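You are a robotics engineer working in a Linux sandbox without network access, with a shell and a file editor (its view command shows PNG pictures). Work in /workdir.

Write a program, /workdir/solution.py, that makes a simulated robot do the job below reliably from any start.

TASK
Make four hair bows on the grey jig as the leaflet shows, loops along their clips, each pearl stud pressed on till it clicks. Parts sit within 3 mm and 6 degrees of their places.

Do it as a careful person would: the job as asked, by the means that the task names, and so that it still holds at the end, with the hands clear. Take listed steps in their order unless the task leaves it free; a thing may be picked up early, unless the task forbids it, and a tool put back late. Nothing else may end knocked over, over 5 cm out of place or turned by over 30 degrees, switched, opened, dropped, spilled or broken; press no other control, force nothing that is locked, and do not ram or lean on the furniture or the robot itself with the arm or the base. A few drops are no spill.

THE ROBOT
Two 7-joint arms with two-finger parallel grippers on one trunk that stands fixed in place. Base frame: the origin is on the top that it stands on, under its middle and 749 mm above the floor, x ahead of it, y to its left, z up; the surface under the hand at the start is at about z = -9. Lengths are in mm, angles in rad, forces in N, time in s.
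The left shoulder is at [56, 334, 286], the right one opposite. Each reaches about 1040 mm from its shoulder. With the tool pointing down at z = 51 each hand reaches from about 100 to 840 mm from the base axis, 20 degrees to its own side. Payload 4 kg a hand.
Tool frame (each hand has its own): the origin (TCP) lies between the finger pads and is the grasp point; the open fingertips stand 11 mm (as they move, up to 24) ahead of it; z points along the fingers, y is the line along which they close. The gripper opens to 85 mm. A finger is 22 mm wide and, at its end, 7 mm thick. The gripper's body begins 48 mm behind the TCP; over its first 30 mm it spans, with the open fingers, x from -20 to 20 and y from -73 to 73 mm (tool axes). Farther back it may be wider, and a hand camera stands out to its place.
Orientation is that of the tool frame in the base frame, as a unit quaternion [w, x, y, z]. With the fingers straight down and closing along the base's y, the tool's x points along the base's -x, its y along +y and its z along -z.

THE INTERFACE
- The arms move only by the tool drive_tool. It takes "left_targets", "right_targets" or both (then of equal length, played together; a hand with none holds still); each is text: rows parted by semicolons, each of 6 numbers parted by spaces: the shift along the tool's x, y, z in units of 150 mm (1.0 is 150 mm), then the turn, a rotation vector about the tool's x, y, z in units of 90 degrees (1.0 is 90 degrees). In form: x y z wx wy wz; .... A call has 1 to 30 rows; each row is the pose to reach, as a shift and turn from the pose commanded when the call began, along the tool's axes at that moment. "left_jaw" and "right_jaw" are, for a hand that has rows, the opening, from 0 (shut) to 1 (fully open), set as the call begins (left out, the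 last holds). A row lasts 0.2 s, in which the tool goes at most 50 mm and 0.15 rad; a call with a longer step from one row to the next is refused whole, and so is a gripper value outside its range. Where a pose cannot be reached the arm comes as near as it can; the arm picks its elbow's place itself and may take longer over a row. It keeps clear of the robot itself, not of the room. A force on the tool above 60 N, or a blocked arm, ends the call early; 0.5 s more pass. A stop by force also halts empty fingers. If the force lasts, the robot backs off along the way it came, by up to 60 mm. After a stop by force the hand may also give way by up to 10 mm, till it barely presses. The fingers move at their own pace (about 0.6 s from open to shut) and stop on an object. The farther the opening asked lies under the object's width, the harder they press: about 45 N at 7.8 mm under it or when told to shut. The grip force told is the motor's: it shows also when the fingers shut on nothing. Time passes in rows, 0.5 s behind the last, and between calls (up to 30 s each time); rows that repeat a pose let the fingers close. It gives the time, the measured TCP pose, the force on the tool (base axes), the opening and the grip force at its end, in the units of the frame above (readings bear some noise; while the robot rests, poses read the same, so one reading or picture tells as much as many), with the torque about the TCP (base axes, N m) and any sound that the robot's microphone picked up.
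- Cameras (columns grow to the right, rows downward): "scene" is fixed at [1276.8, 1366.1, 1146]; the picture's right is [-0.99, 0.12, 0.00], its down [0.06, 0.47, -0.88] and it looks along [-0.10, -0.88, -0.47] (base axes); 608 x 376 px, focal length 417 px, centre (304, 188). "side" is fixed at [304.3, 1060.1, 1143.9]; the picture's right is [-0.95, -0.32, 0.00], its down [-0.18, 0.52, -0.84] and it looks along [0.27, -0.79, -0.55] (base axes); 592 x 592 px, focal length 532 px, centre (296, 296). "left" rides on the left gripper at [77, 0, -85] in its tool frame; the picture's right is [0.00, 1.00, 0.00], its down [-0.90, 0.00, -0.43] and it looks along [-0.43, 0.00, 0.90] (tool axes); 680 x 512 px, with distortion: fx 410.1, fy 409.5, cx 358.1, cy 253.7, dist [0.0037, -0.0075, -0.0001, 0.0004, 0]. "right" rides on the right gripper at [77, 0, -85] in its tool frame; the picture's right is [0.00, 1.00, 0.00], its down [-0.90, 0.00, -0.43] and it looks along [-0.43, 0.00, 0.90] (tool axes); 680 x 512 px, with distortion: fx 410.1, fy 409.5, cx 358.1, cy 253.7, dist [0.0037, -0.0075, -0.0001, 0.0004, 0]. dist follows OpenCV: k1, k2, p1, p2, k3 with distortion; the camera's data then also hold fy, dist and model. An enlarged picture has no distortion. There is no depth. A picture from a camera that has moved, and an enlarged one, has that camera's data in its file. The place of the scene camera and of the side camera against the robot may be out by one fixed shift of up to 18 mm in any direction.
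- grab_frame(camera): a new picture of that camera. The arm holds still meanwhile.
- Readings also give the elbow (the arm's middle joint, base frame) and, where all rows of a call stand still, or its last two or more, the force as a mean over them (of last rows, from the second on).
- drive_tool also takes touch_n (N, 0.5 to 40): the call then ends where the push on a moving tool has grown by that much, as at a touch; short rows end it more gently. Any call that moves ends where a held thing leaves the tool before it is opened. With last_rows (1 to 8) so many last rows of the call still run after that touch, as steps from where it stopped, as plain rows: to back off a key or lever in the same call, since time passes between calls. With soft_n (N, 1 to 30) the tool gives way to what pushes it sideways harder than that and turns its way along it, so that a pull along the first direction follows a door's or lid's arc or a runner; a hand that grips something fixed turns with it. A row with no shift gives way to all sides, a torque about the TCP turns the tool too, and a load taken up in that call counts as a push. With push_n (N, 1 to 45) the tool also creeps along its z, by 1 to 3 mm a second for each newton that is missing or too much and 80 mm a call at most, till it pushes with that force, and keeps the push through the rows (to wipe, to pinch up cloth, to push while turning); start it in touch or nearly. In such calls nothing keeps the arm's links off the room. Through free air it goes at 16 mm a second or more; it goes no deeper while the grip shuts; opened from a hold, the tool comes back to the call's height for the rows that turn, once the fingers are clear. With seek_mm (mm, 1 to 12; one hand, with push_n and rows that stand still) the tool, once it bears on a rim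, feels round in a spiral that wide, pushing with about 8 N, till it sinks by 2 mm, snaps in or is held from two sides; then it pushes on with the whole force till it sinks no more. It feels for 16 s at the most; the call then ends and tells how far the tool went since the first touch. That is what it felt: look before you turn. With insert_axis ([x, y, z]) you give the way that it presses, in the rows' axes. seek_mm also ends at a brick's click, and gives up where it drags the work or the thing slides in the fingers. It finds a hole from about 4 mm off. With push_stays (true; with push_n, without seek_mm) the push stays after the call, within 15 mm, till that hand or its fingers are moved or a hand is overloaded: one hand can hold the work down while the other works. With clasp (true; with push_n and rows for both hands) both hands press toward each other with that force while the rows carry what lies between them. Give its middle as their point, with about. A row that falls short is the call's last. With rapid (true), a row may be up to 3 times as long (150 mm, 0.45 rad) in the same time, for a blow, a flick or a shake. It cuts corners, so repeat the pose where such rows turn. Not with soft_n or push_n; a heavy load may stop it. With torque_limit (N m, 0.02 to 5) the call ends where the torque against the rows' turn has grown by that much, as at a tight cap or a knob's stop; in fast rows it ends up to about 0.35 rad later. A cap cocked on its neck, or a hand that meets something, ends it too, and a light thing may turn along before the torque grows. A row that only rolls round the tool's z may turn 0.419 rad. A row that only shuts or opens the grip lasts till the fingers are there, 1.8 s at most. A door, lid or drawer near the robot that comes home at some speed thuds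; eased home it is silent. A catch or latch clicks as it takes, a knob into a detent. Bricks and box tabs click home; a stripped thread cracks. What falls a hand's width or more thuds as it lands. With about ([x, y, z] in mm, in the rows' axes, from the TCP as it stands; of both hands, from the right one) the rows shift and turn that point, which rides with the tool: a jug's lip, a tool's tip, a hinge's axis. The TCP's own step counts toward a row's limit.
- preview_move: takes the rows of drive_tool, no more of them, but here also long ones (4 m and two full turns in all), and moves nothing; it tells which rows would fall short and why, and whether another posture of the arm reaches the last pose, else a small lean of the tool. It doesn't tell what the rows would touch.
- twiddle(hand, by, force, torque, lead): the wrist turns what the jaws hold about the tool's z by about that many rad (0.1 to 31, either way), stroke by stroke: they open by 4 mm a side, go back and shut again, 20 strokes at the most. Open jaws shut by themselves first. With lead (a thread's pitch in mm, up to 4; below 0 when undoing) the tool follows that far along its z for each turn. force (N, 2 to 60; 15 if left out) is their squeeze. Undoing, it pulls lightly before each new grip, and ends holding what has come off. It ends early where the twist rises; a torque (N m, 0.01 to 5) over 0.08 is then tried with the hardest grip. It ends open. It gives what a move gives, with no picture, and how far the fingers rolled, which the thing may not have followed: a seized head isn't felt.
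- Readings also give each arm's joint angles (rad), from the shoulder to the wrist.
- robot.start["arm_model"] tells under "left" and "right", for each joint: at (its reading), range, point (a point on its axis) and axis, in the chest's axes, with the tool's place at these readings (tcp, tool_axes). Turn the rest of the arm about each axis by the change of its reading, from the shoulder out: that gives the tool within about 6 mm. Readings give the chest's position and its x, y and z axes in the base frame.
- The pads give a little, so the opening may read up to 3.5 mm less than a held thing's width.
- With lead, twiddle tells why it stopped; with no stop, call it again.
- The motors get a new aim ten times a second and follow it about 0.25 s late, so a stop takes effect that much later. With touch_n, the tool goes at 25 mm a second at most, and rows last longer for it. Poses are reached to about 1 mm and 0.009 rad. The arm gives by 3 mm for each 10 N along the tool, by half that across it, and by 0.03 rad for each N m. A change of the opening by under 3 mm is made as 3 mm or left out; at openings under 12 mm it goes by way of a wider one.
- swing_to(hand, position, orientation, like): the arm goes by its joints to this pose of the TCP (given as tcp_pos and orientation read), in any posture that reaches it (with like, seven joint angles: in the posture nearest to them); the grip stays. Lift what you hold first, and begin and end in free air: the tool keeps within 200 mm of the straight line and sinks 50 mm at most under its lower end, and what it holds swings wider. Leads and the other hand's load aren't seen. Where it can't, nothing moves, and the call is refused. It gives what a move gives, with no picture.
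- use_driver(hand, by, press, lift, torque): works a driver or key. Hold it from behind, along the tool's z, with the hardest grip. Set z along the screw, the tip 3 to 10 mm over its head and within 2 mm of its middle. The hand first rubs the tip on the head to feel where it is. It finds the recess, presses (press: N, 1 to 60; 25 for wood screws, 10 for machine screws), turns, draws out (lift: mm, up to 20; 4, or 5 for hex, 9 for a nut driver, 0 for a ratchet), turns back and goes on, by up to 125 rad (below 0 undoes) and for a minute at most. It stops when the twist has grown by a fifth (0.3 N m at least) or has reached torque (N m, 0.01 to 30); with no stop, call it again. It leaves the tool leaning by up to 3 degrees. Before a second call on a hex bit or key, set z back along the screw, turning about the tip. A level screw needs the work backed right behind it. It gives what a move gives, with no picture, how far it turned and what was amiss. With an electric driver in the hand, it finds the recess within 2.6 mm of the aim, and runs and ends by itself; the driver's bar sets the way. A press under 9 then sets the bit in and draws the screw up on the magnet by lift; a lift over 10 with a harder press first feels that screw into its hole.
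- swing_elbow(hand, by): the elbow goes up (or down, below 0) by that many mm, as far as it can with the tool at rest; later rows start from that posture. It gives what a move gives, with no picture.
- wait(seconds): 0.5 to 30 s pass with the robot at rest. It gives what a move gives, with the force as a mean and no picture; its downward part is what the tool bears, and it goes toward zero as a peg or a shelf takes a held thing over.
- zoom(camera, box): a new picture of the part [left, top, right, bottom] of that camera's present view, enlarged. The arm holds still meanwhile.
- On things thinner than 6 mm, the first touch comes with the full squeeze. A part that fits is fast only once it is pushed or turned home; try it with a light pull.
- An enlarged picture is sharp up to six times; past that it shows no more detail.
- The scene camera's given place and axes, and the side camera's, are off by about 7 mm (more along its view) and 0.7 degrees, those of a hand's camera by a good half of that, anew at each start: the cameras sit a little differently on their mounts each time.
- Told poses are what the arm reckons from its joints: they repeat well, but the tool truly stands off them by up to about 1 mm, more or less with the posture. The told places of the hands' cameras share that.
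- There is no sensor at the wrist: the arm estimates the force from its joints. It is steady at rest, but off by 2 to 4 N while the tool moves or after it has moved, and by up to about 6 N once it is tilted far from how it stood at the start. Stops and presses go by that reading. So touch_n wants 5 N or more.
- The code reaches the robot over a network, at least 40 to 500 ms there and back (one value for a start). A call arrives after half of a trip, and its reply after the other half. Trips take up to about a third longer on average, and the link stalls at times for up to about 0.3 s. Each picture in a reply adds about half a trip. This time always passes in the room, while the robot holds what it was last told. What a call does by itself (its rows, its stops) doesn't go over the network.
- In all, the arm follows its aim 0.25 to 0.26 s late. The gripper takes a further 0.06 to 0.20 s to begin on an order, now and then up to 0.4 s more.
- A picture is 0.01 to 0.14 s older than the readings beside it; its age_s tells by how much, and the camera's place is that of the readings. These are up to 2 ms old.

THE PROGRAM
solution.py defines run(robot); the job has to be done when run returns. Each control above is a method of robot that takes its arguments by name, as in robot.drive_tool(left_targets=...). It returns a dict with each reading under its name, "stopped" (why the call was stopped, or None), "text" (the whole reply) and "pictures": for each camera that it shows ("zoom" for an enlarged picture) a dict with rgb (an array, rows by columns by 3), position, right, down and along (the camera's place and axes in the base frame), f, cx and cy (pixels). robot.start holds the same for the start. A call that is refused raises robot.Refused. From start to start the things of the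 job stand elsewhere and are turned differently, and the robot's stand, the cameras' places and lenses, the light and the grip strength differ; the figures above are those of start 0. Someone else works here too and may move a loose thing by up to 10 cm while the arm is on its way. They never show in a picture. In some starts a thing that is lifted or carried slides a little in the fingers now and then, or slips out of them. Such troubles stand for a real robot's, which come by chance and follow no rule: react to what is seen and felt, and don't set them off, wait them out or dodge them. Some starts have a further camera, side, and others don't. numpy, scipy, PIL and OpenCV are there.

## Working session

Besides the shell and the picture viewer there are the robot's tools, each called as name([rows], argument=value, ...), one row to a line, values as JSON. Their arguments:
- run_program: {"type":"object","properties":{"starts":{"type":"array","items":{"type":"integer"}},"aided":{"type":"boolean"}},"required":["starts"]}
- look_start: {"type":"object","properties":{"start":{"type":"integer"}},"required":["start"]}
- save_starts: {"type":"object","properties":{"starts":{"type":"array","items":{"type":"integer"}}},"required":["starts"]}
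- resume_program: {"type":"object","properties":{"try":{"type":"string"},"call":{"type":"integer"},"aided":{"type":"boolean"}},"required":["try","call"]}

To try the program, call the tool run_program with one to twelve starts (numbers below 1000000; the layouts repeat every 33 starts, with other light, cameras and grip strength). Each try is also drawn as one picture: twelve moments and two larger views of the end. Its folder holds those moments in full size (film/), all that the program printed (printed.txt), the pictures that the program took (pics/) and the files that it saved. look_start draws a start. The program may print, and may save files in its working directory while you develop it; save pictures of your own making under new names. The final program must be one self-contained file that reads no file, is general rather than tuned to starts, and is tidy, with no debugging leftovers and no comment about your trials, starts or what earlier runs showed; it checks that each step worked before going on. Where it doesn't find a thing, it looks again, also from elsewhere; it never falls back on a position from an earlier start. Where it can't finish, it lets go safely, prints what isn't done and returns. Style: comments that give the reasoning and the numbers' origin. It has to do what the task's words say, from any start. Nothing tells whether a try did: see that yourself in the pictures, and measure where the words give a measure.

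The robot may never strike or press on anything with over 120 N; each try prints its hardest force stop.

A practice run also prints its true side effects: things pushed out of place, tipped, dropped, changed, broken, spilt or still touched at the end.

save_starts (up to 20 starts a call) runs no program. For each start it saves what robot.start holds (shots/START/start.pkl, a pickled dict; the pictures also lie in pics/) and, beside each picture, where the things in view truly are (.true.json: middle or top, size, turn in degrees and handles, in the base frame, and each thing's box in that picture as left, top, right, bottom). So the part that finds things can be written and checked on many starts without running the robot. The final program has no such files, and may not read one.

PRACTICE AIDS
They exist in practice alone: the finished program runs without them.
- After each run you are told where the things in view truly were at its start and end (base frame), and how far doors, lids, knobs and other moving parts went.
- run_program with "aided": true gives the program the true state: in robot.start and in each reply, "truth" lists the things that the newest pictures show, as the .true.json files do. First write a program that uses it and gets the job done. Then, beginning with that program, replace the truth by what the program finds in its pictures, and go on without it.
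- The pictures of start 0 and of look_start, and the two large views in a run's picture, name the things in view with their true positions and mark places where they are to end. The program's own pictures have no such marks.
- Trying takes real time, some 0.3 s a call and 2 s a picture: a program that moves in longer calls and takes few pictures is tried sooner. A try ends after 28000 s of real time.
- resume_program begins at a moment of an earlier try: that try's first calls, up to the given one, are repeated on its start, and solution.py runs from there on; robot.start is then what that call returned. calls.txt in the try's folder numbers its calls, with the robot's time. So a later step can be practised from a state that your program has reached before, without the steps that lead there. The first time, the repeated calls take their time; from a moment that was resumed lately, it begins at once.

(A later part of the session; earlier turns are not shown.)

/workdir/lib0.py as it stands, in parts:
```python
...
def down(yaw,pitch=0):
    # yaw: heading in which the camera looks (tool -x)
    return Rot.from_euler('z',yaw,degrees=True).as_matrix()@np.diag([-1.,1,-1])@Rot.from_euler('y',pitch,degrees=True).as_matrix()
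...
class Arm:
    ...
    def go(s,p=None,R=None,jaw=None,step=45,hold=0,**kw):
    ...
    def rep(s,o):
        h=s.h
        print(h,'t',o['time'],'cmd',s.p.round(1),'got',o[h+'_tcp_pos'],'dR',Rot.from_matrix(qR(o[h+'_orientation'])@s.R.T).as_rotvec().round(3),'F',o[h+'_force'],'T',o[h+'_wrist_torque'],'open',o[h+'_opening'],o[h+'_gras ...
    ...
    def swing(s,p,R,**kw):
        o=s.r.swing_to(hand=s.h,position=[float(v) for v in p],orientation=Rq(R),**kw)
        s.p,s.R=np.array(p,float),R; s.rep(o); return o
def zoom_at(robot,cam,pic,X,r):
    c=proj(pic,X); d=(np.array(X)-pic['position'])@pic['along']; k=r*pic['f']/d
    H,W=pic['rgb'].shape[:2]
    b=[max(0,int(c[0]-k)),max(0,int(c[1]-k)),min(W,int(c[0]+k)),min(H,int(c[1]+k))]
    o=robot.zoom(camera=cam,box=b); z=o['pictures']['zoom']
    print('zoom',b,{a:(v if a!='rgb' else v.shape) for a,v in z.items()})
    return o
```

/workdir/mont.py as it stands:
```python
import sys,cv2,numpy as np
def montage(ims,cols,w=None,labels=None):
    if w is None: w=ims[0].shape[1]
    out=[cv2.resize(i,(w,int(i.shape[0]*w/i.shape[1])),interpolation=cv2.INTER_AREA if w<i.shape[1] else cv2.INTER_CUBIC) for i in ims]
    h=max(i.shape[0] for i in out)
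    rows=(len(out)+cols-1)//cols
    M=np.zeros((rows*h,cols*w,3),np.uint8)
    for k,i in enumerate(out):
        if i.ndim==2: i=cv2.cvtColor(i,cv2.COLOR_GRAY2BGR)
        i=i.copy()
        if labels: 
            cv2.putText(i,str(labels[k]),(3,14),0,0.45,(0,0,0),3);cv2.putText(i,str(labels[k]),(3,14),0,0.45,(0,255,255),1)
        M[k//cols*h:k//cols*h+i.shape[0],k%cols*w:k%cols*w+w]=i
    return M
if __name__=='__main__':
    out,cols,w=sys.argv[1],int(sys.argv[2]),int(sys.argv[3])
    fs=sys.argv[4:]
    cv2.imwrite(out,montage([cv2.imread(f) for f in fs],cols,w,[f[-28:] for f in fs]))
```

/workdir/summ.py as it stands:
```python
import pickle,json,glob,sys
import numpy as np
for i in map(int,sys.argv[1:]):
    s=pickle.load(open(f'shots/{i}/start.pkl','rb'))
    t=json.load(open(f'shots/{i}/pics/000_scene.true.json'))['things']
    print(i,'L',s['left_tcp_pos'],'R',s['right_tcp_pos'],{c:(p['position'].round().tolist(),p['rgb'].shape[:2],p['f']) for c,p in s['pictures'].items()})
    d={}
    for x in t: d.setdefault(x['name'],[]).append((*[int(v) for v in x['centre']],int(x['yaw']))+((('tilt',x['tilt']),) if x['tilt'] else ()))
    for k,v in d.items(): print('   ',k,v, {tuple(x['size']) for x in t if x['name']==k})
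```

View /workdir/runs/002_start0/film.png

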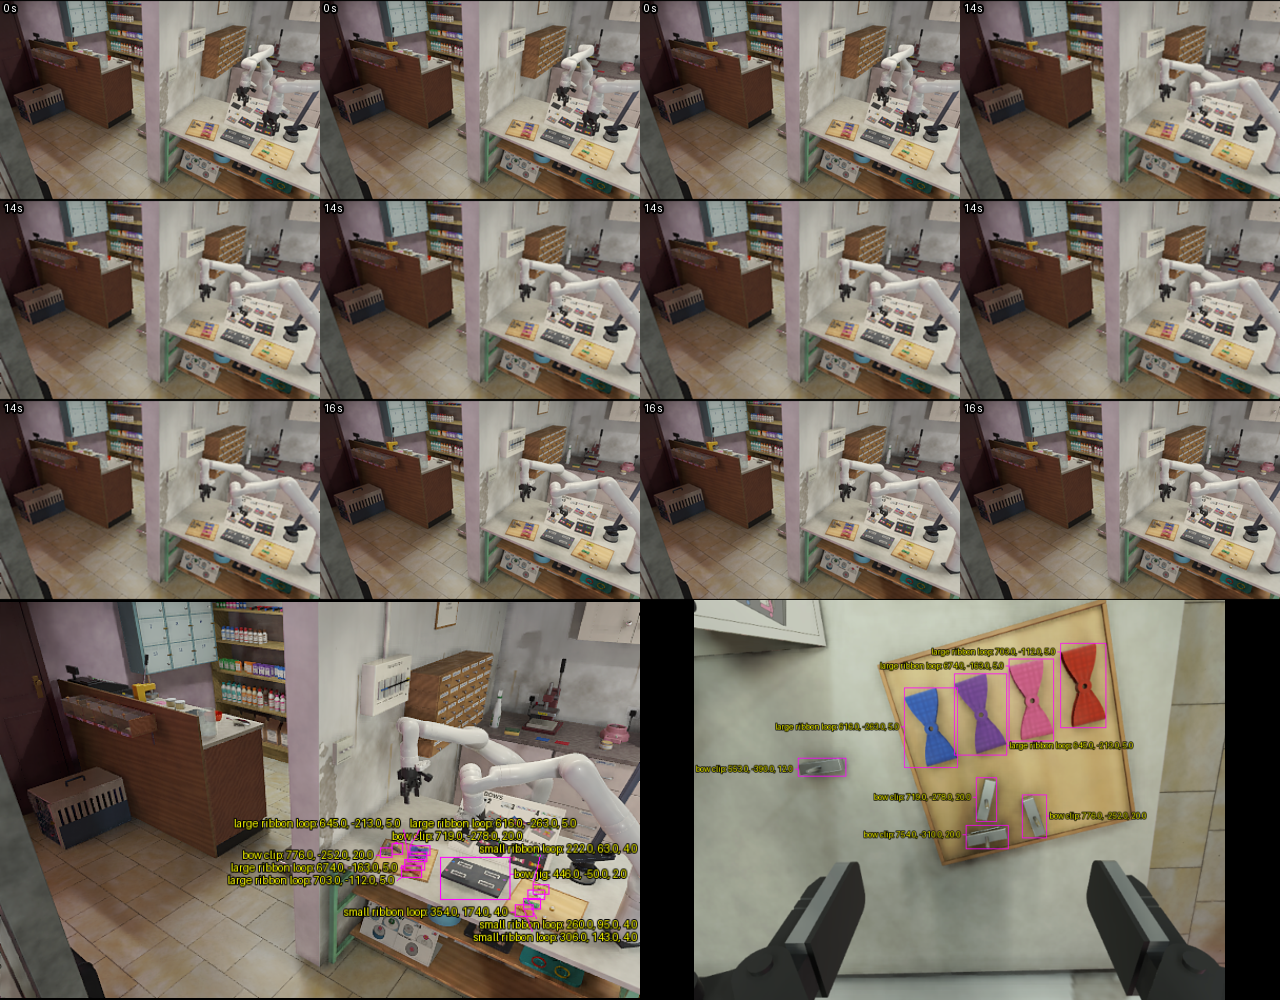

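```bash
cd /workdir && python3 mont.py tmp/m.png 2 680 runs/002_start0/pics/00{4_left,5_zoom,6_zoom,7_zoom,8_zoom,9_zoom}.png
```

```text
(no output)
```

View /workdir/tmp/m.png

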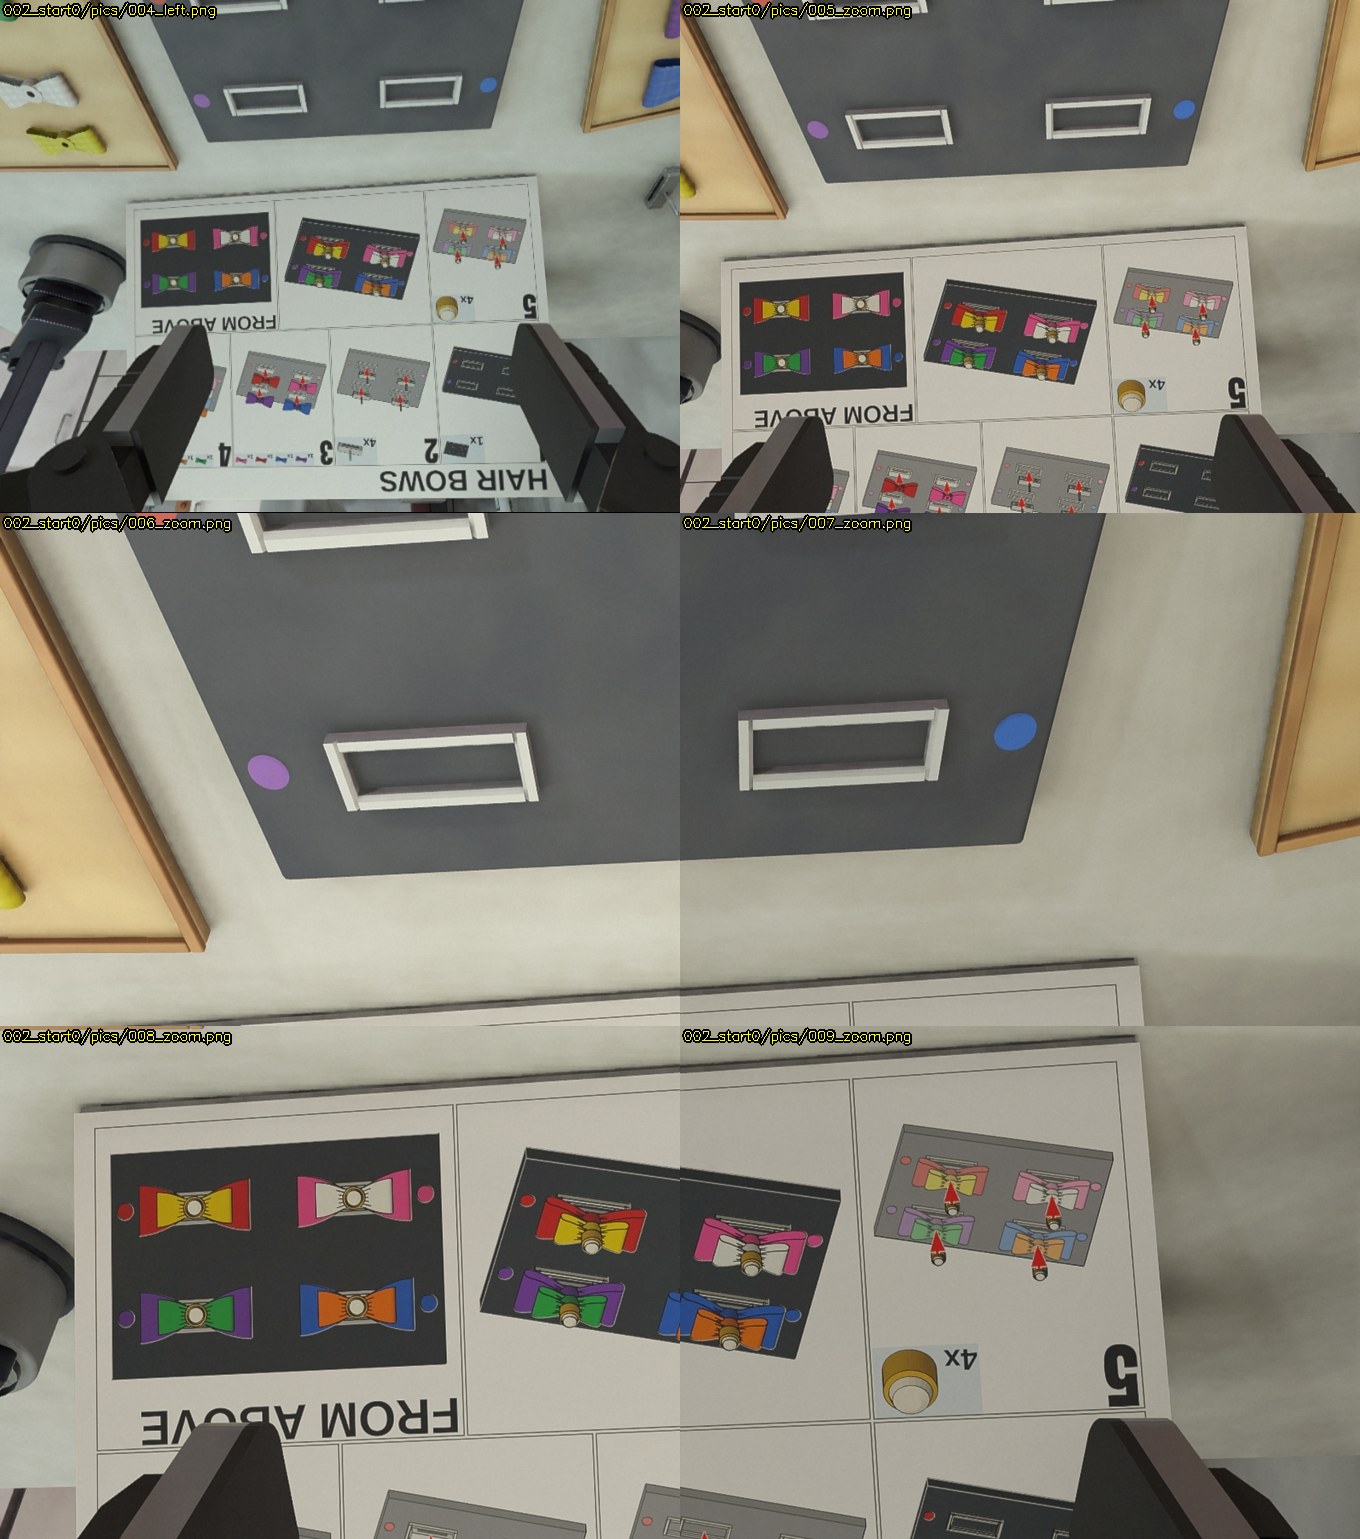

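```bash
cd /workdir && cat lib0.py > solution.py; cat >> solution.py <<'E'
def run(robot):
    L=Arm(robot,'left');R=Arm(robot,'right')
    o=R.go([680,-260,280],down(-45,10))
    o=L.swing([490,-30,250],down(-137,-55))
    o=robot.grab_frame(camera='left')
    for b in ([90,0,620,400],[400,160,580,330],[300,160,480,330],[200,160,380,330],[90,160,270,330]):
        z=robot.zoom(camera='left',box=b)['pictures']['zoom']
    L.go([330,200,200],down(-137,0))
    L.go([300,200,80],down(-137,0))
    p=robot.grab_frame(camera='left')['pictures']['left']
    zoom_at(robot,'left',p,[245,182,7],15)
    zoom_at(robot,'left',p,[306,143,4],30)
    zoom_at(robot,'left',p,[260,95,4],30)
    L.go([330,240,70],down(-137,-40))
    p=robot.grab_frame(camera='left')['pictures']['left']
    zoom_at(robot,'left',p,[306,143,4],30)
    zoom_at(robot,'left',p,[245,182,7],15)
    L.go([330,240,300],down(-137,-60))
    p=robot.grab_frame(camera='left')['pictures']['left']
    R.go([560,-395,200],down(-38,0))
    R.go([560,-395,80],down(-38,0))
    p=robot.grab_frame(camera='right')['pictures']['right']
    zoom_at(robot,'right',p,[553,-390,12],30)
    R.go([703,-112,90],down(60,0))
    p=robot.grab_frame(camera='right')['pictures']['right']
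    zoom_at(robot,'right',p,[703,-112,5],40)
    zoom_at(robot,'right',p,[674,-163,5],40)
    R.go([640,-330,90],down(60,-45))
    p=robot.grab_frame(camera='right')['pictures']['right']
    zoom_at(robot,'right',p,[719,-278,20],35)
    zoom_at(robot,'right',p,[616,-263,5],40)
E
```

```text
(no output)
```

run_program(starts=[0])

```text
start 0: the program ran to its end; ended at 35 s after 32 calls; force stops 0; side effects: none; picture: runs/003_start0/film.png
truly, at the start (base frame, mm): bow jig middle [446.0, -50.0, 2.0], turned 137.0 degrees; bow clip middle [553.0, -390.0, 12.0], turned -128.0 degrees; large ribbon loop middle [674.0, -163.0, 5.0], turned 147.0 degrees; small ribbon loop middle [260.0, 95.0, 4.0], turned 134.0 degrees; bow clip middle [719.0, -278.0, 20.0], turned 123.0 degrees; large ribbon loop middle [703.0, -112.0, 5.0], turned 149.0 degrees; small ribbon loop middle [222.0, 63.0, 4.0], turned 135.0 degrees; bow clip middle [776.0, -252.0, 20.0], turned -24.0 degrees; large ribbon loop middle [616.0, -263.0, 5.0], turned 151.0 degrees; small ribbon loop middle [354.0, 174.0, 4.0], turned -60.0 degrees; bow clip middle [754.0, -310.0, 20.0], turned -122.0 degrees; large ribbon loop middle [645.0, -213.0, 5.0], turned 153.0 degrees; small ribbon loop middle [306.0, 143.0, 4.0], turned 129.0 degrees; pearl stud middle [245.0, 182.0, 7.0], turned 168.0 degrees; pearl stud middle [350.0, 292.0, -1.0], turned -150.0 degrees; pearl stud middle [268.0, 262.0, 7.0], turned 157.0 degrees
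truly, at the end (base frame, mm): bow jig middle [446.0, -50.0, 2.0], turned 137.0 degrees; bow clip middle [553.0, -390.0, 12.0], turned -128.0 degrees; large ribbon loop middle [674.0, -163.0, 5.0], turned 147.0 degrees; small ribbon loop middle [260.0, 95.0, 4.0], turned 134.0 degrees; bow clip middle [719.0, -278.0, 20.0], turned 123.0 degrees; large ribbon loop middle [703.0, -112.0, 5.0], turned 149.0 degrees; small ribbon loop middle [222.0, 63.0, 4.0], turned 135.0 degrees; bow clip middle [776.0, -252.0, 20.0], turned -24.0 degrees; large ribbon loop middle [616.0, -263.0, 5.0], turned 151.0 degrees; small ribbon loop middle [354.0, 174.0, 4.0], turned -60.0 degrees; bow clip middle [754.0, -310.0, 20.0], turned -122.0 degrees; large ribbon loop middle [645.0, -213.0, 5.0], turned 153.0 degrees; small ribbon loop middle [306.0, 143.0, 4.0], turned 129.0 degrees; pearl stud middle [245.0, 182.0, 7.0], turned 168.0 degrees; pearl stud middle [350.0, 292.0, -1.0], turned -150.0 degrees; pearl stud middle [268.0, 262.0, 7.0], turned 157.0 degrees
.237, 0.56, -0.175, 1.457, 0.099, 1.134, 2.527] None ["right joints allow a turn about the tool's z of: [6.283, -1.222]"] []
right t 27.9 cmd [ 560. -395.   80.] got [560.4, -394.1, 80.5] dR [0.001 0.002 0.001] F [0.9, -0.9, 0.0] T [0.13, 0.13, -0.09] open 85.2 0.1 q [-0.234, 0.723, -0.166, 1.604, 0.147, 0.827, 2.489] None ["right joints allow a turn about the tool's z of: [6.283, -1.222]"] []
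zoom [280, 169, 427, 316] {'position': array([ 500.4, -346.9,  165.3]), 'right': array([6.155e-01, 7.882e-01, 5.000e-04]), 'down': array([ 0.7121, -0.5563,  0.4283]), 'along': array([ 0.3378, -0.2632, -0.9036]), 'f': 1429.2, 'cx': 355.9, 'cy': 295.6, 'age_s': 0.025, 'rgb': (513, 680, 3)}
right t 31.5 cmd [ 703. -112.   90.] got [678.6, -160.8, 89.1] dR [ 0.004  0.005 -0.295] F [1.0, -0.4, 1.7] T [0.05, 0.1, -0.04] open 85.2 0.1 q [-0.124, 1.393, -1.545, 0.946, 1.407, 1.653, 3.067] None ['right hand out of reach, approached as far as the arm can: row 11 (row 11: joint 7 at its end (1 is at the shoulder); short by 6.0 mm and 0.035 rad)', "right joints allow a turn about the tool's z of: [6.283, 0.0]"] []
zoom [314, 258, 473, 416] {'position': array([ 622.4, -212.3,  173.9]), 'right': array([-0.6812,  0.732 ,  0.0035]), 'down': array([0.6617, 0.6138, 0.4306]), 'along': array([ 0.3131,  0.2957, -0.9025]), 'f': 1330.6, 'cx': 225.1, 'cy': -14.2, 'age_s': 0.019, 'rgb': (513, 680, 3)}
zoom [269, 145, 448, 325] {'position': array([ 622.4, -212.2,  173.9]), 'right': array([-0.6814,  0.7319,  0.0033]), 'down': array([0.6616, 0.614 , 0.4306]), 'along': array([ 0.3132,  0.2956, -0.9026]), 'f': 1167.6, 'cx': 338.8, 'cy': 309.7, 'age_s': 0.043, 'rgb': (513, 680, 3)}
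right t 34.8 cmd [ 640. -330.   90.] got [555.4, -350.6, 87.5] dR [ 0.    -0.002 -0.296] F [2.2, -3.5, -0.1] T [0.35, 0.29, 0.11] open 85.2 0.1 q [-1.218, 1.735, -1.763, 2.077, 1.696, 1.033, 3.044] None ["right joints allow a turn about the tool's z of: [6.109, 0.0]"] []
zoom [226, 239, 325, 337] {'position': array([ 471.7, -427.7,   93.4]), 'right': array([-0.6804,  0.7329, -0.001 ]), 'down': array([0.2428, 0.2267, 0.9433]), 'along': array([ 0.6915,  0.6415, -0.3322]), 'f': 2144.5, 'cx': 772.0, 'cy': 77.0, 'age_s': 0.019, 'rgb': (513, 680, 3)}
zoom [327, 164, 467, 304] {'position': array([ 471.7, -427.7,   93.4]), 'right': array([-0.6804,  0.7329, -0.001 ]), 'down': array([0.2428, 0.2267, 0.9433]), 'along': array([ 0.6915,  0.6415, -0.3322]), 'f': 1501.4, 'cx': 197.6, 'cy': 328.6, 'age_s': 0.033, 'rgb': (513, 680, 3)}
```

save_starts(starts=[33,34,35,36,37,38,39,40,41,42,43,44,45,46,47,48,49,50,51,52])

```text
shots/33: start.pkl, pics/000_scene.true.json, pics/000_right.true.json, pics/000_left.true.json, pics/000_side.true.json
shots/34: start.pkl, pics/000_scene.true.json, pics/000_right.true.json, pics/000_left.true.json, pics/000_side.true.json
shots/35: start.pkl, pics/000_scene.true.json, pics/000_right.true.json, pics/000_left.true.json, pics/000_side.true.json
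shots/36: start.pkl, pics/000_scene.true.json, pics/000_right.true.json, pics/000_left.true.json, pics/000_side.true.json
shots/37: start.pkl, pics/000_scene.true.json, pics/000_right.true.json, pics/000_left.true.json, pics/000_side.true.json
shots/38: start.pkl, pics/000_scene.true.json, pics/000_right.true.json, pics/000_left.true.json, pics/000_side.true.json
shots/39: start.pkl, pics/000_scene.true.json, pics/000_right.true.json, pics/000_left.true.json, pics/000_side.true.json
shots/40: start.pkl, pics/000_scene.true.json, pics/000_right.true.json, pics/000_left.true.json, pics/000_side.true.json
shots/41: start.pkl, pics/000_scene.true.json, pics/000_right.true.json, pics/000_left.true.json, pics/000_side.true.json
shots/42: start.pkl, pics/000_scene.true.json, pics/000_right.true.json, pics/000_left.true.json, pics/000_side.true.json
shots/43: start.pkl, pics/000_scene.true.json, pics/000_right.true.json, pics/000_left.true.json, pics/000_side.true.json
shots/44: start.pkl, pics/000_scene.true.json, pics/000_right.true.json, pics/000_left.true.json, pics/000_side.true.json
shots/45: start.pkl, pics/000_scene.true.json, pics/000_right.true.json, pics/000_left.true.json, pics/000_side.true.json
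shots/46: start.pkl, pics/000_scene.true.json, pics/000_right.true.json, pics/000_left.true.json, pics/000_side.true.json
shots/47: start.pkl, pics/000_scene.true.json, pics/000_right.true.json, pics/000_left.true.json, pics/000_side.true.json
shots/48: start.pkl, pics/000_scene.true.json, pics/000_right.true.json, pics/000_left.true.json, pics/000_side.true.json
shots/49: start.pkl, pics/000_scene.true.json, pics/000_right.true.json, pics/000_left.true.json, pics/000_side.true.json
shots/50: start.pkl, pics/000_scene.true.json, pics/000_right.true.json, pics/000_left.true.json, pics/000_side.true.json
shots/51: start.pkl, pics/000_scene.true.json, pics/000_right.true.json, pics/000_left.true.json, pics/000_side.true.json
shots/52: start.pkl, pics/000_scene.true.json, pics/000_right.true.json, pics/000_left.true.json, pics/000_side.true.json
```

```bash
cd /workdir && ls runs/003_start0/pics/*.png | wc -l; python3 mont.py tmp/m.png 4 480 $(ls runs/003_start0/pics/*.png | tail -n +5); python3 summ.py 33 34 35 44 52 | cut -c1-200; python3 summ.py $(seq 33 52) | grep -c side;  python3 summ.py $(seq 33 52) | grep tilt
```

```text
26
33 L [396.7, 371.7, 308.7] R [451.0, -91.1, 271.3] {'scene': ([1279.0, 1307.0, 1300.0], (376, 608), 415.4), 'right': ([374.0, -90.0, 356.0], (512, 680), 410.1), 'left': ([320.0, 371.0, 394.0], (512, 6
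    bow jig [(446, -50, 2, 137)] {(240.0, 160.0, 21.0)}
    bow clip [(553, -390, 12, -128), (719, -278, 20, 123), (776, -252, 20, -24), (754, -310, 20, -122)] {(50.0, 14.0, 41.0)}
    large ribbon loop [(674, -163, 5, 147), (703, -112, 5, 149), (616, -263, 5, 151), (645, -213, 5, 153)] {(82.0, 36.0, 11.0)}
    small ribbon loop [(260, 95, 4, 134), (222, 63, 4, 135), (354, 174, 4, -60), (306, 143, 4, 129)] {(56.0, 25.0, 10.0)}
    pearl stud [(245, 182, 7, 168), (350, 292, -1, -150), (268, 262, 7, 157)] {(16.0, 16.0, 15.0)}
34 L [424.0, 462.3, 274.0] R [375.0, 25.9, 261.8] {'scene': ([1366.0, 1504.0, 900.0], (376, 608), 409.3), 'right': ([299.0, 27.0, 347.0], (512, 680), 410.1), 'left': ([348.0, 462.0, 359.0], (512, 680)
    bow jig [(441, -44, 5, 136)] {(240.0, 160.0, 21.0)}
    bow clip [(619, -266, 23, 33), (705, -270, 23, 46), (769, -164, 23, 48), (803, -206, 23, 131)] {(50.0, 14.0, 41.0)}
    large ribbon loop [(680, -163, 8, 131), (722, -122, 8, 133), (595, -419, 0, -141), (639, -203, 8, 137)] {(82.0, 36.0, 11.0)}
    small ribbon loop [(231, 216, 7, -41), (229, 82, 7, 138), (349, 207, 7, 135), (340, 316, -1, 162)] {(56.0, 25.0, 10.0)}
    pearl stud [(350, 157, 10, 150), (312, 176, 10, 71), (239, 268, 10, 64)] {(16.0, 16.0, 15.0)}
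35 L [440.7, 448.6, 313.7] R [376.0, 7.9, 300.7] {'scene': ([1206.0, 1221.0, 858.0], (376, 608), 310.5), 'right': ([300.0, 8.0, 386.0], (512, 680), 410.1), 'left': ([365.0, 448.0, 399.0], (512, 680), 
    bow jig [(452, -28, 6, 139)] {(240.0, 160.0, 21.0)}
    bow clip [(578, -286, 16, -102), (685, -258, 24, -108), (822, -190, 24, -135), (733, -186, 24, -132)] {(50.0, 14.0, 41.0)}
    large ribbon loop [(687, -136, 9, 132), (728, -95, 9, 134), (605, -219, 9, 136), (646, -177, 9, 138)] {(82.0, 36.0, 11.0)}
    small ribbon loop [(404, 262, 0, -136), (239, 86, 8, 137), (291, 110, 8, 131), (290, 307, 8, 132)] {(56.0, 25.0, 10.0)}
    pearl stud [(256, 229, 11, -93), (381, 181, 11, 132)] {(16.0, 16.0, 15.0)}
    bow leaflet [(263, -199, 128, 147)] {(420.0, 193.0, 265.0)}
44 L [549.8, 488.7, 236.9] R [376.3, -19.4, 301.7] {'scene': ([243.0, 1139.0, 928.0], (376, 608), 384.4), 'right': ([300.0, -19.0, 386.0], (512, 680), 410.1), 'left': ([474.0, 488.0, 322.0], (512, 680
    bow jig [(435, -18, 7, 133)] {(240.0, 160.0, 21.0)}
    bow clip [(627, -273, 25, 118), (691, -229, 25, -58), (820, -272, 3, -128, ('tilt', 90)), (711, -170, 25, -142)] {(50.0, 14.0, 41.0)}
    large ribbon loop [(652, -135, 10, 136), (690, -91, 10, 138), (492, -455, 2, -43), (614, -178, 10, 142)] {(82.0, 36.0, 11.0)}
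    small ribbon loop [(269, 174, 9, 122), (248, 122, 9, 144), (354, 260, 9, 141), (319, 214, 9, 138)] {(56.0, 25.0, 10.0)}
    pearl stud [(242, 246, 12, 55), (204, 261, 12, 7), (254, 305, 12, 37)] {(16.0, 16.0, 15.0)}
52 L [492.4, 607.6, 267.7] R [376.5, 2.4, 337.4] {'scene': ([594.0, 2354.0, 893.0], (376, 608), 516.5), 'right': ([300.0, 3.0, 422.0], (512, 680), 410.1), 'left': ([416.0, 607.0, 353.0], (512, 680), 4
    bow jig [(419, 72, 4, -144)] {(240.0, 160.0, 21.0)}
    bow clip [(466, -293, 1, -64, ('tilt', 90)), (606, -231, 22, 134), (661, -198, 22, 48), (690, -151, 22, 130)] {(50.0, 14.0, 41.0)}
    large ribbon loop [(567, -106, 7, 130), (609, -66, 7, 132), (483, -186, 7, 134), (525, -146, 7, 136)] {(82.0, 36.0, 11.0)}
    small ribbon loop [(261, 178, 7, 136), (217, 140, 7, 133), (362, 242, 7, -45), (305, 216, 7, 127)] {(56.0, 25.0, 10.0)}
    pearl stud [(146, 191, 9, 23), (138, 235, 9, -151), (243, 267, 9, -103)] {(16.0, 16.0, 15.0)}
20
    small ribbon loop [(278, 134, 6, 136), (235, 96, 6, 133), (381, 200, 7, -123, ('tilt', 3)), (322, 172, 6, 127)] {(56.0, 25.0, 10.0)}
    large ribbon loop [(632, -170, 5, 128), (676, -132, 5, 130), (633, -336, 5, -47, ('tilt', 1)), (589, -209, 5, 134)] {(82.0, 36.0, 11.0)}
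    small ribbon loop [(329, 121, 9, 7), (247, 82, 9, 144), (393, 197, 10, -129, ('tilt', 2)), (316, 223, 9, -133)] {(56.0, 25.0, 10.0)}
    bow clip [(627, -273, 25, 118), (691, -229, 25, -58), (820, -272, 3, -128, ('tilt', 90)), (711, -170, 25, -142)] {(50.0, 14.0, 41.0)}
    bow clip [(466, -293, 1, -64, ('tilt', 90)), (606, -231, 22, 134), (661, -198, 22, 48), (690, -151, 22, 130)] {(50.0, 14.0, 41.0)}
```

View /workdir/tmp/m.png

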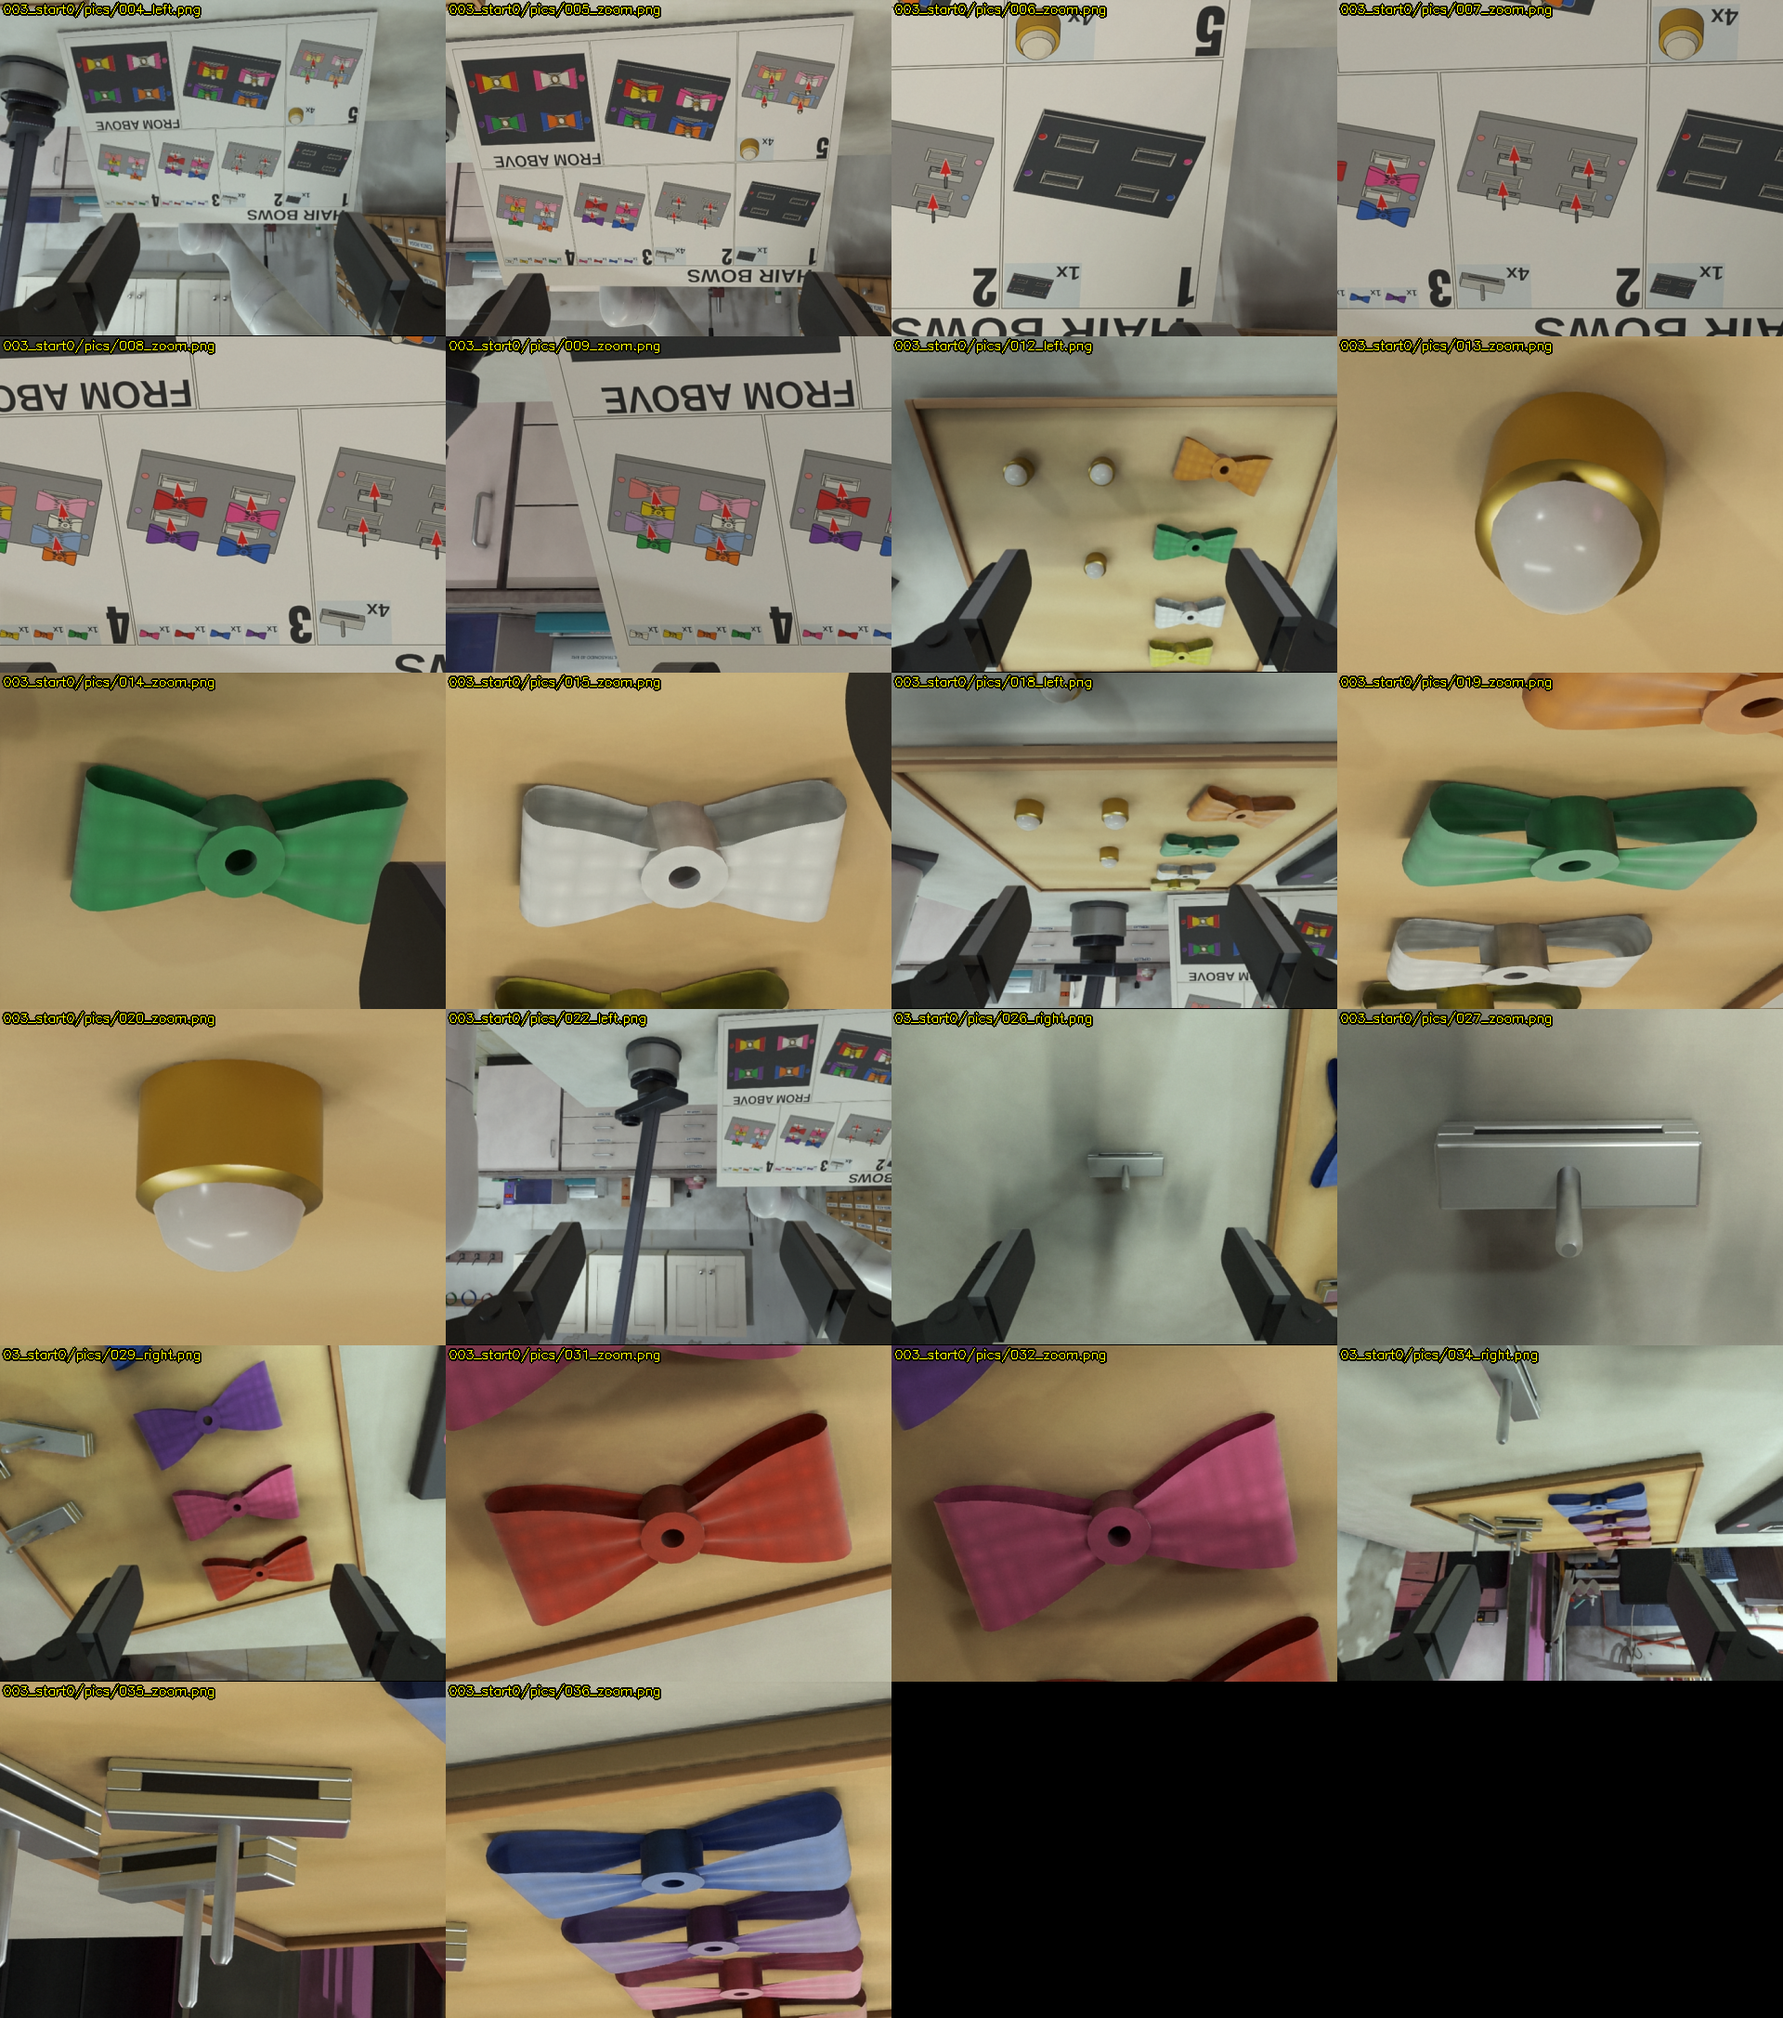

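```bash
cd /workdir && grep -v ^zoom runs/003_start0/printed.txt | cut -c1-330; cat >> lib0.py <<'E'
CAM=np.array([77,0,-85.]); ALONG=np.array([-0.43,0,0.903])
def view(X,yaw,pitch,dist,up=0.15):
    R=down(yaw,pitch)
    d=ALONG+up*np.array([0.903,0,0.43]); d/=np.linalg.norm(d)
    return np.array(X,float)-R@(CAM+d*dist),R
LOG=[]
def keep(tag,o):
    LOG.append((tag,{k:v for k,v in o.items() if k!='text'})); return list(o['pictures'].values())[0] if o['pictures'] else None
def dump(): pickle.dump(LOG,open('log.pkl','wb'))
E
cat lib0.py > solution.py; cat >> solution.py <<'E'
def run(robot):
    keep('start',robot.start)
    L=Arm(robot,'left');R=Arm(robot,'right')
    J=np.array([t for t in robot.start['truth'] if t['name']=='bow jig'][0]['centre'])+[0,0,8]
    L.go([420,380,330],down(-90))
    R.go([R.p[0],R.p[1],340])
    for A in (R,L):
        A.go([J[0]+30,J[1]+30,340],down(-45))
        for yaw,pitch,dist in [(-45,15,330),(-45,-5,250),(-135,-15,300),(-135,25,260),(-135,0,210),(-225,-5,250),(-225,15,330)]:
            A.go(*view(J,yaw,pitch,dist),hold=2)
            p=keep('cal',robot.grab_frame(camera=A.h))
            keep('calz',zoom_at(robot,A.h,p,J,95))
        A.go([J[0]+30,J[1]+30,340],down(-135))
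        if A is R: R.go([600,-330,340])
    L.go([J[0],J[1],80],down(-135))
    for w in (85,56,30,14,0):
        L.go(jaw=w,hold=4)
        if w<40:
            o=L.go([J[0],J[1],15],touch_n=6,step=3);keep('touch',o)
            o=robot.wait(seconds=0.5);L.rep(o)
            L.go([J[0],J[1],80])
    L.go([480,300,200],down(-135))
    for w in (85,56,30,14,0):
        L.go(jaw=w,hold=4)
        keep('fing',robot.grab_frame(camera='left'))
    dump()
E
```

```text
right t 2.9 cmd [ 680. -260.  280.] got [680.0, -258.3, 281.4] dR [-0.003 -0.002  0.003] F [0.9, -1.5, 0.7] T [0.13, 0.05, -0.18] open 85.2 0.1 q [0.024, 1.002, -0.175, 0.344, 0.014, 1.911, 2.238] None ["right joints allow a turn about the tool's z of: [5.411, -0.873]"] []
left t 14.7 cmd [490. -30. 250.] got [490.0, -29.6, 250.0] dR [ 0.003  0.004 -0.002] F [0.9, 0.4, 1.7] T [0.14, -0.05, -0.19] open 85.2 0.0 q [0.101, 1.025, -0.527, 0.911, -0.442, 1.651, -1.185] None [] []
left t 18.0 cmd [330. 200. 200.] got [329.8, 200.4, 200.2] dR [-0.004 -0.001  0.001] F [0.8, -0.6, 0.1] T [0.03, 0.0, -0.05] open 85.2 0.1 q [0.099, 0.141, -0.38, 2.103, 0.063, 0.906, -1.269] None ["left joints allow a turn about the tool's z of: [5.76, -1.745]"] []
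left t 19.2 cmd [300. 200.  80.] got [299.7, 199.8, 80.1] dR [-0.003  0.003  0.001] F [2.1, 0.3, 1.8] T [0.0, 0.29, -0.1] open 85.2 0.1 q [0.243, 0.389, -0.309, 2.365, 0.276, 0.419, -1.536] None ["left joints allow a turn about the tool's z of: [5.76, -3.142]"] []
left t 21.8 cmd [330. 240.  70.] got [329.9, 240.3, 70.3] dR [-0.007 -0.003  0.   ] F [0.9, -0.5, 0.5] T [0.07, 0.15, -0.25] open 85.2 0.1 q [-0.543, 0.876, -0.642, 1.948, 0.002, 0.962, -0.785] None ["left joints allow a turn about the tool's z of: [5.236, -3.665]"] []
left t 24.2 cmd [330. 240. 300.] got [330.2, 239.8, 299.9] dR [ 0.003 -0.006  0.004] F [1.7, 0.1, -0.5] T [-0.01, 0.08, -0.26] open 85.2 0.1 q [-0.686, 0.703, -0.803, 1.635, -0.283, 1.696, -0.853] None ["left joints allow a turn about the tool's z of: [5.585, -2.618]"] []
right t 26.5 cmd [ 560. -395.  200.] got [560.0, -393.9, 200.5] dR [0.003 0.001 0.001] F [1.5, -1.2, 0.5] T [0.24, 0.23, -0.01] open 85.2 0.1 q [-0.237, 0.56, -0.175, 1.457, 0.099, 1.134, 2.527] None ["right joints allow a turn about the tool's z of: [6.283, -1.222]"] []
right t 27.9 cmd [ 560. -395.   80.] got [560.4, -394.1, 80.5] dR [0.001 0.002 0.001] F [0.9, -0.9, 0.0] T [0.13, 0.13, -0.09] open 85.2 0.1 q [-0.234, 0.723, -0.166, 1.604, 0.147, 0.827, 2.489] None ["right joints allow a turn about the tool's z of: [6.283, -1.222]"] []
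right t 31.5 cmd [ 703. -112.   90.] got [678.6, -160.8, 89.1] dR [ 0.004  0.005 -0.295] F [1.0, -0.4, 1.7] T [0.05, 0.1, -0.04] open 85.2 0.1 q [-0.124, 1.393, -1.545, 0.946, 1.407, 1.653, 3.067] None ['right hand out of reach, approached as far as the arm can: row 11 (row 11: joint 7 at its end (1 is at the shoulder); short by
right t 34.8 cmd [ 640. -330.   90.] got [555.4, -350.6, 87.5] dR [ 0.    -0.002 -0.296] F [2.2, -3.5, -0.1] T [0.35, 0.29, 0.11] open 85.2 0.1 q [-1.218, 1.735, -1.763, 2.077, 1.696, 1.033, 3.044] None ["right joints allow a turn about the tool's z of: [6.109, 0.0]"] []
```

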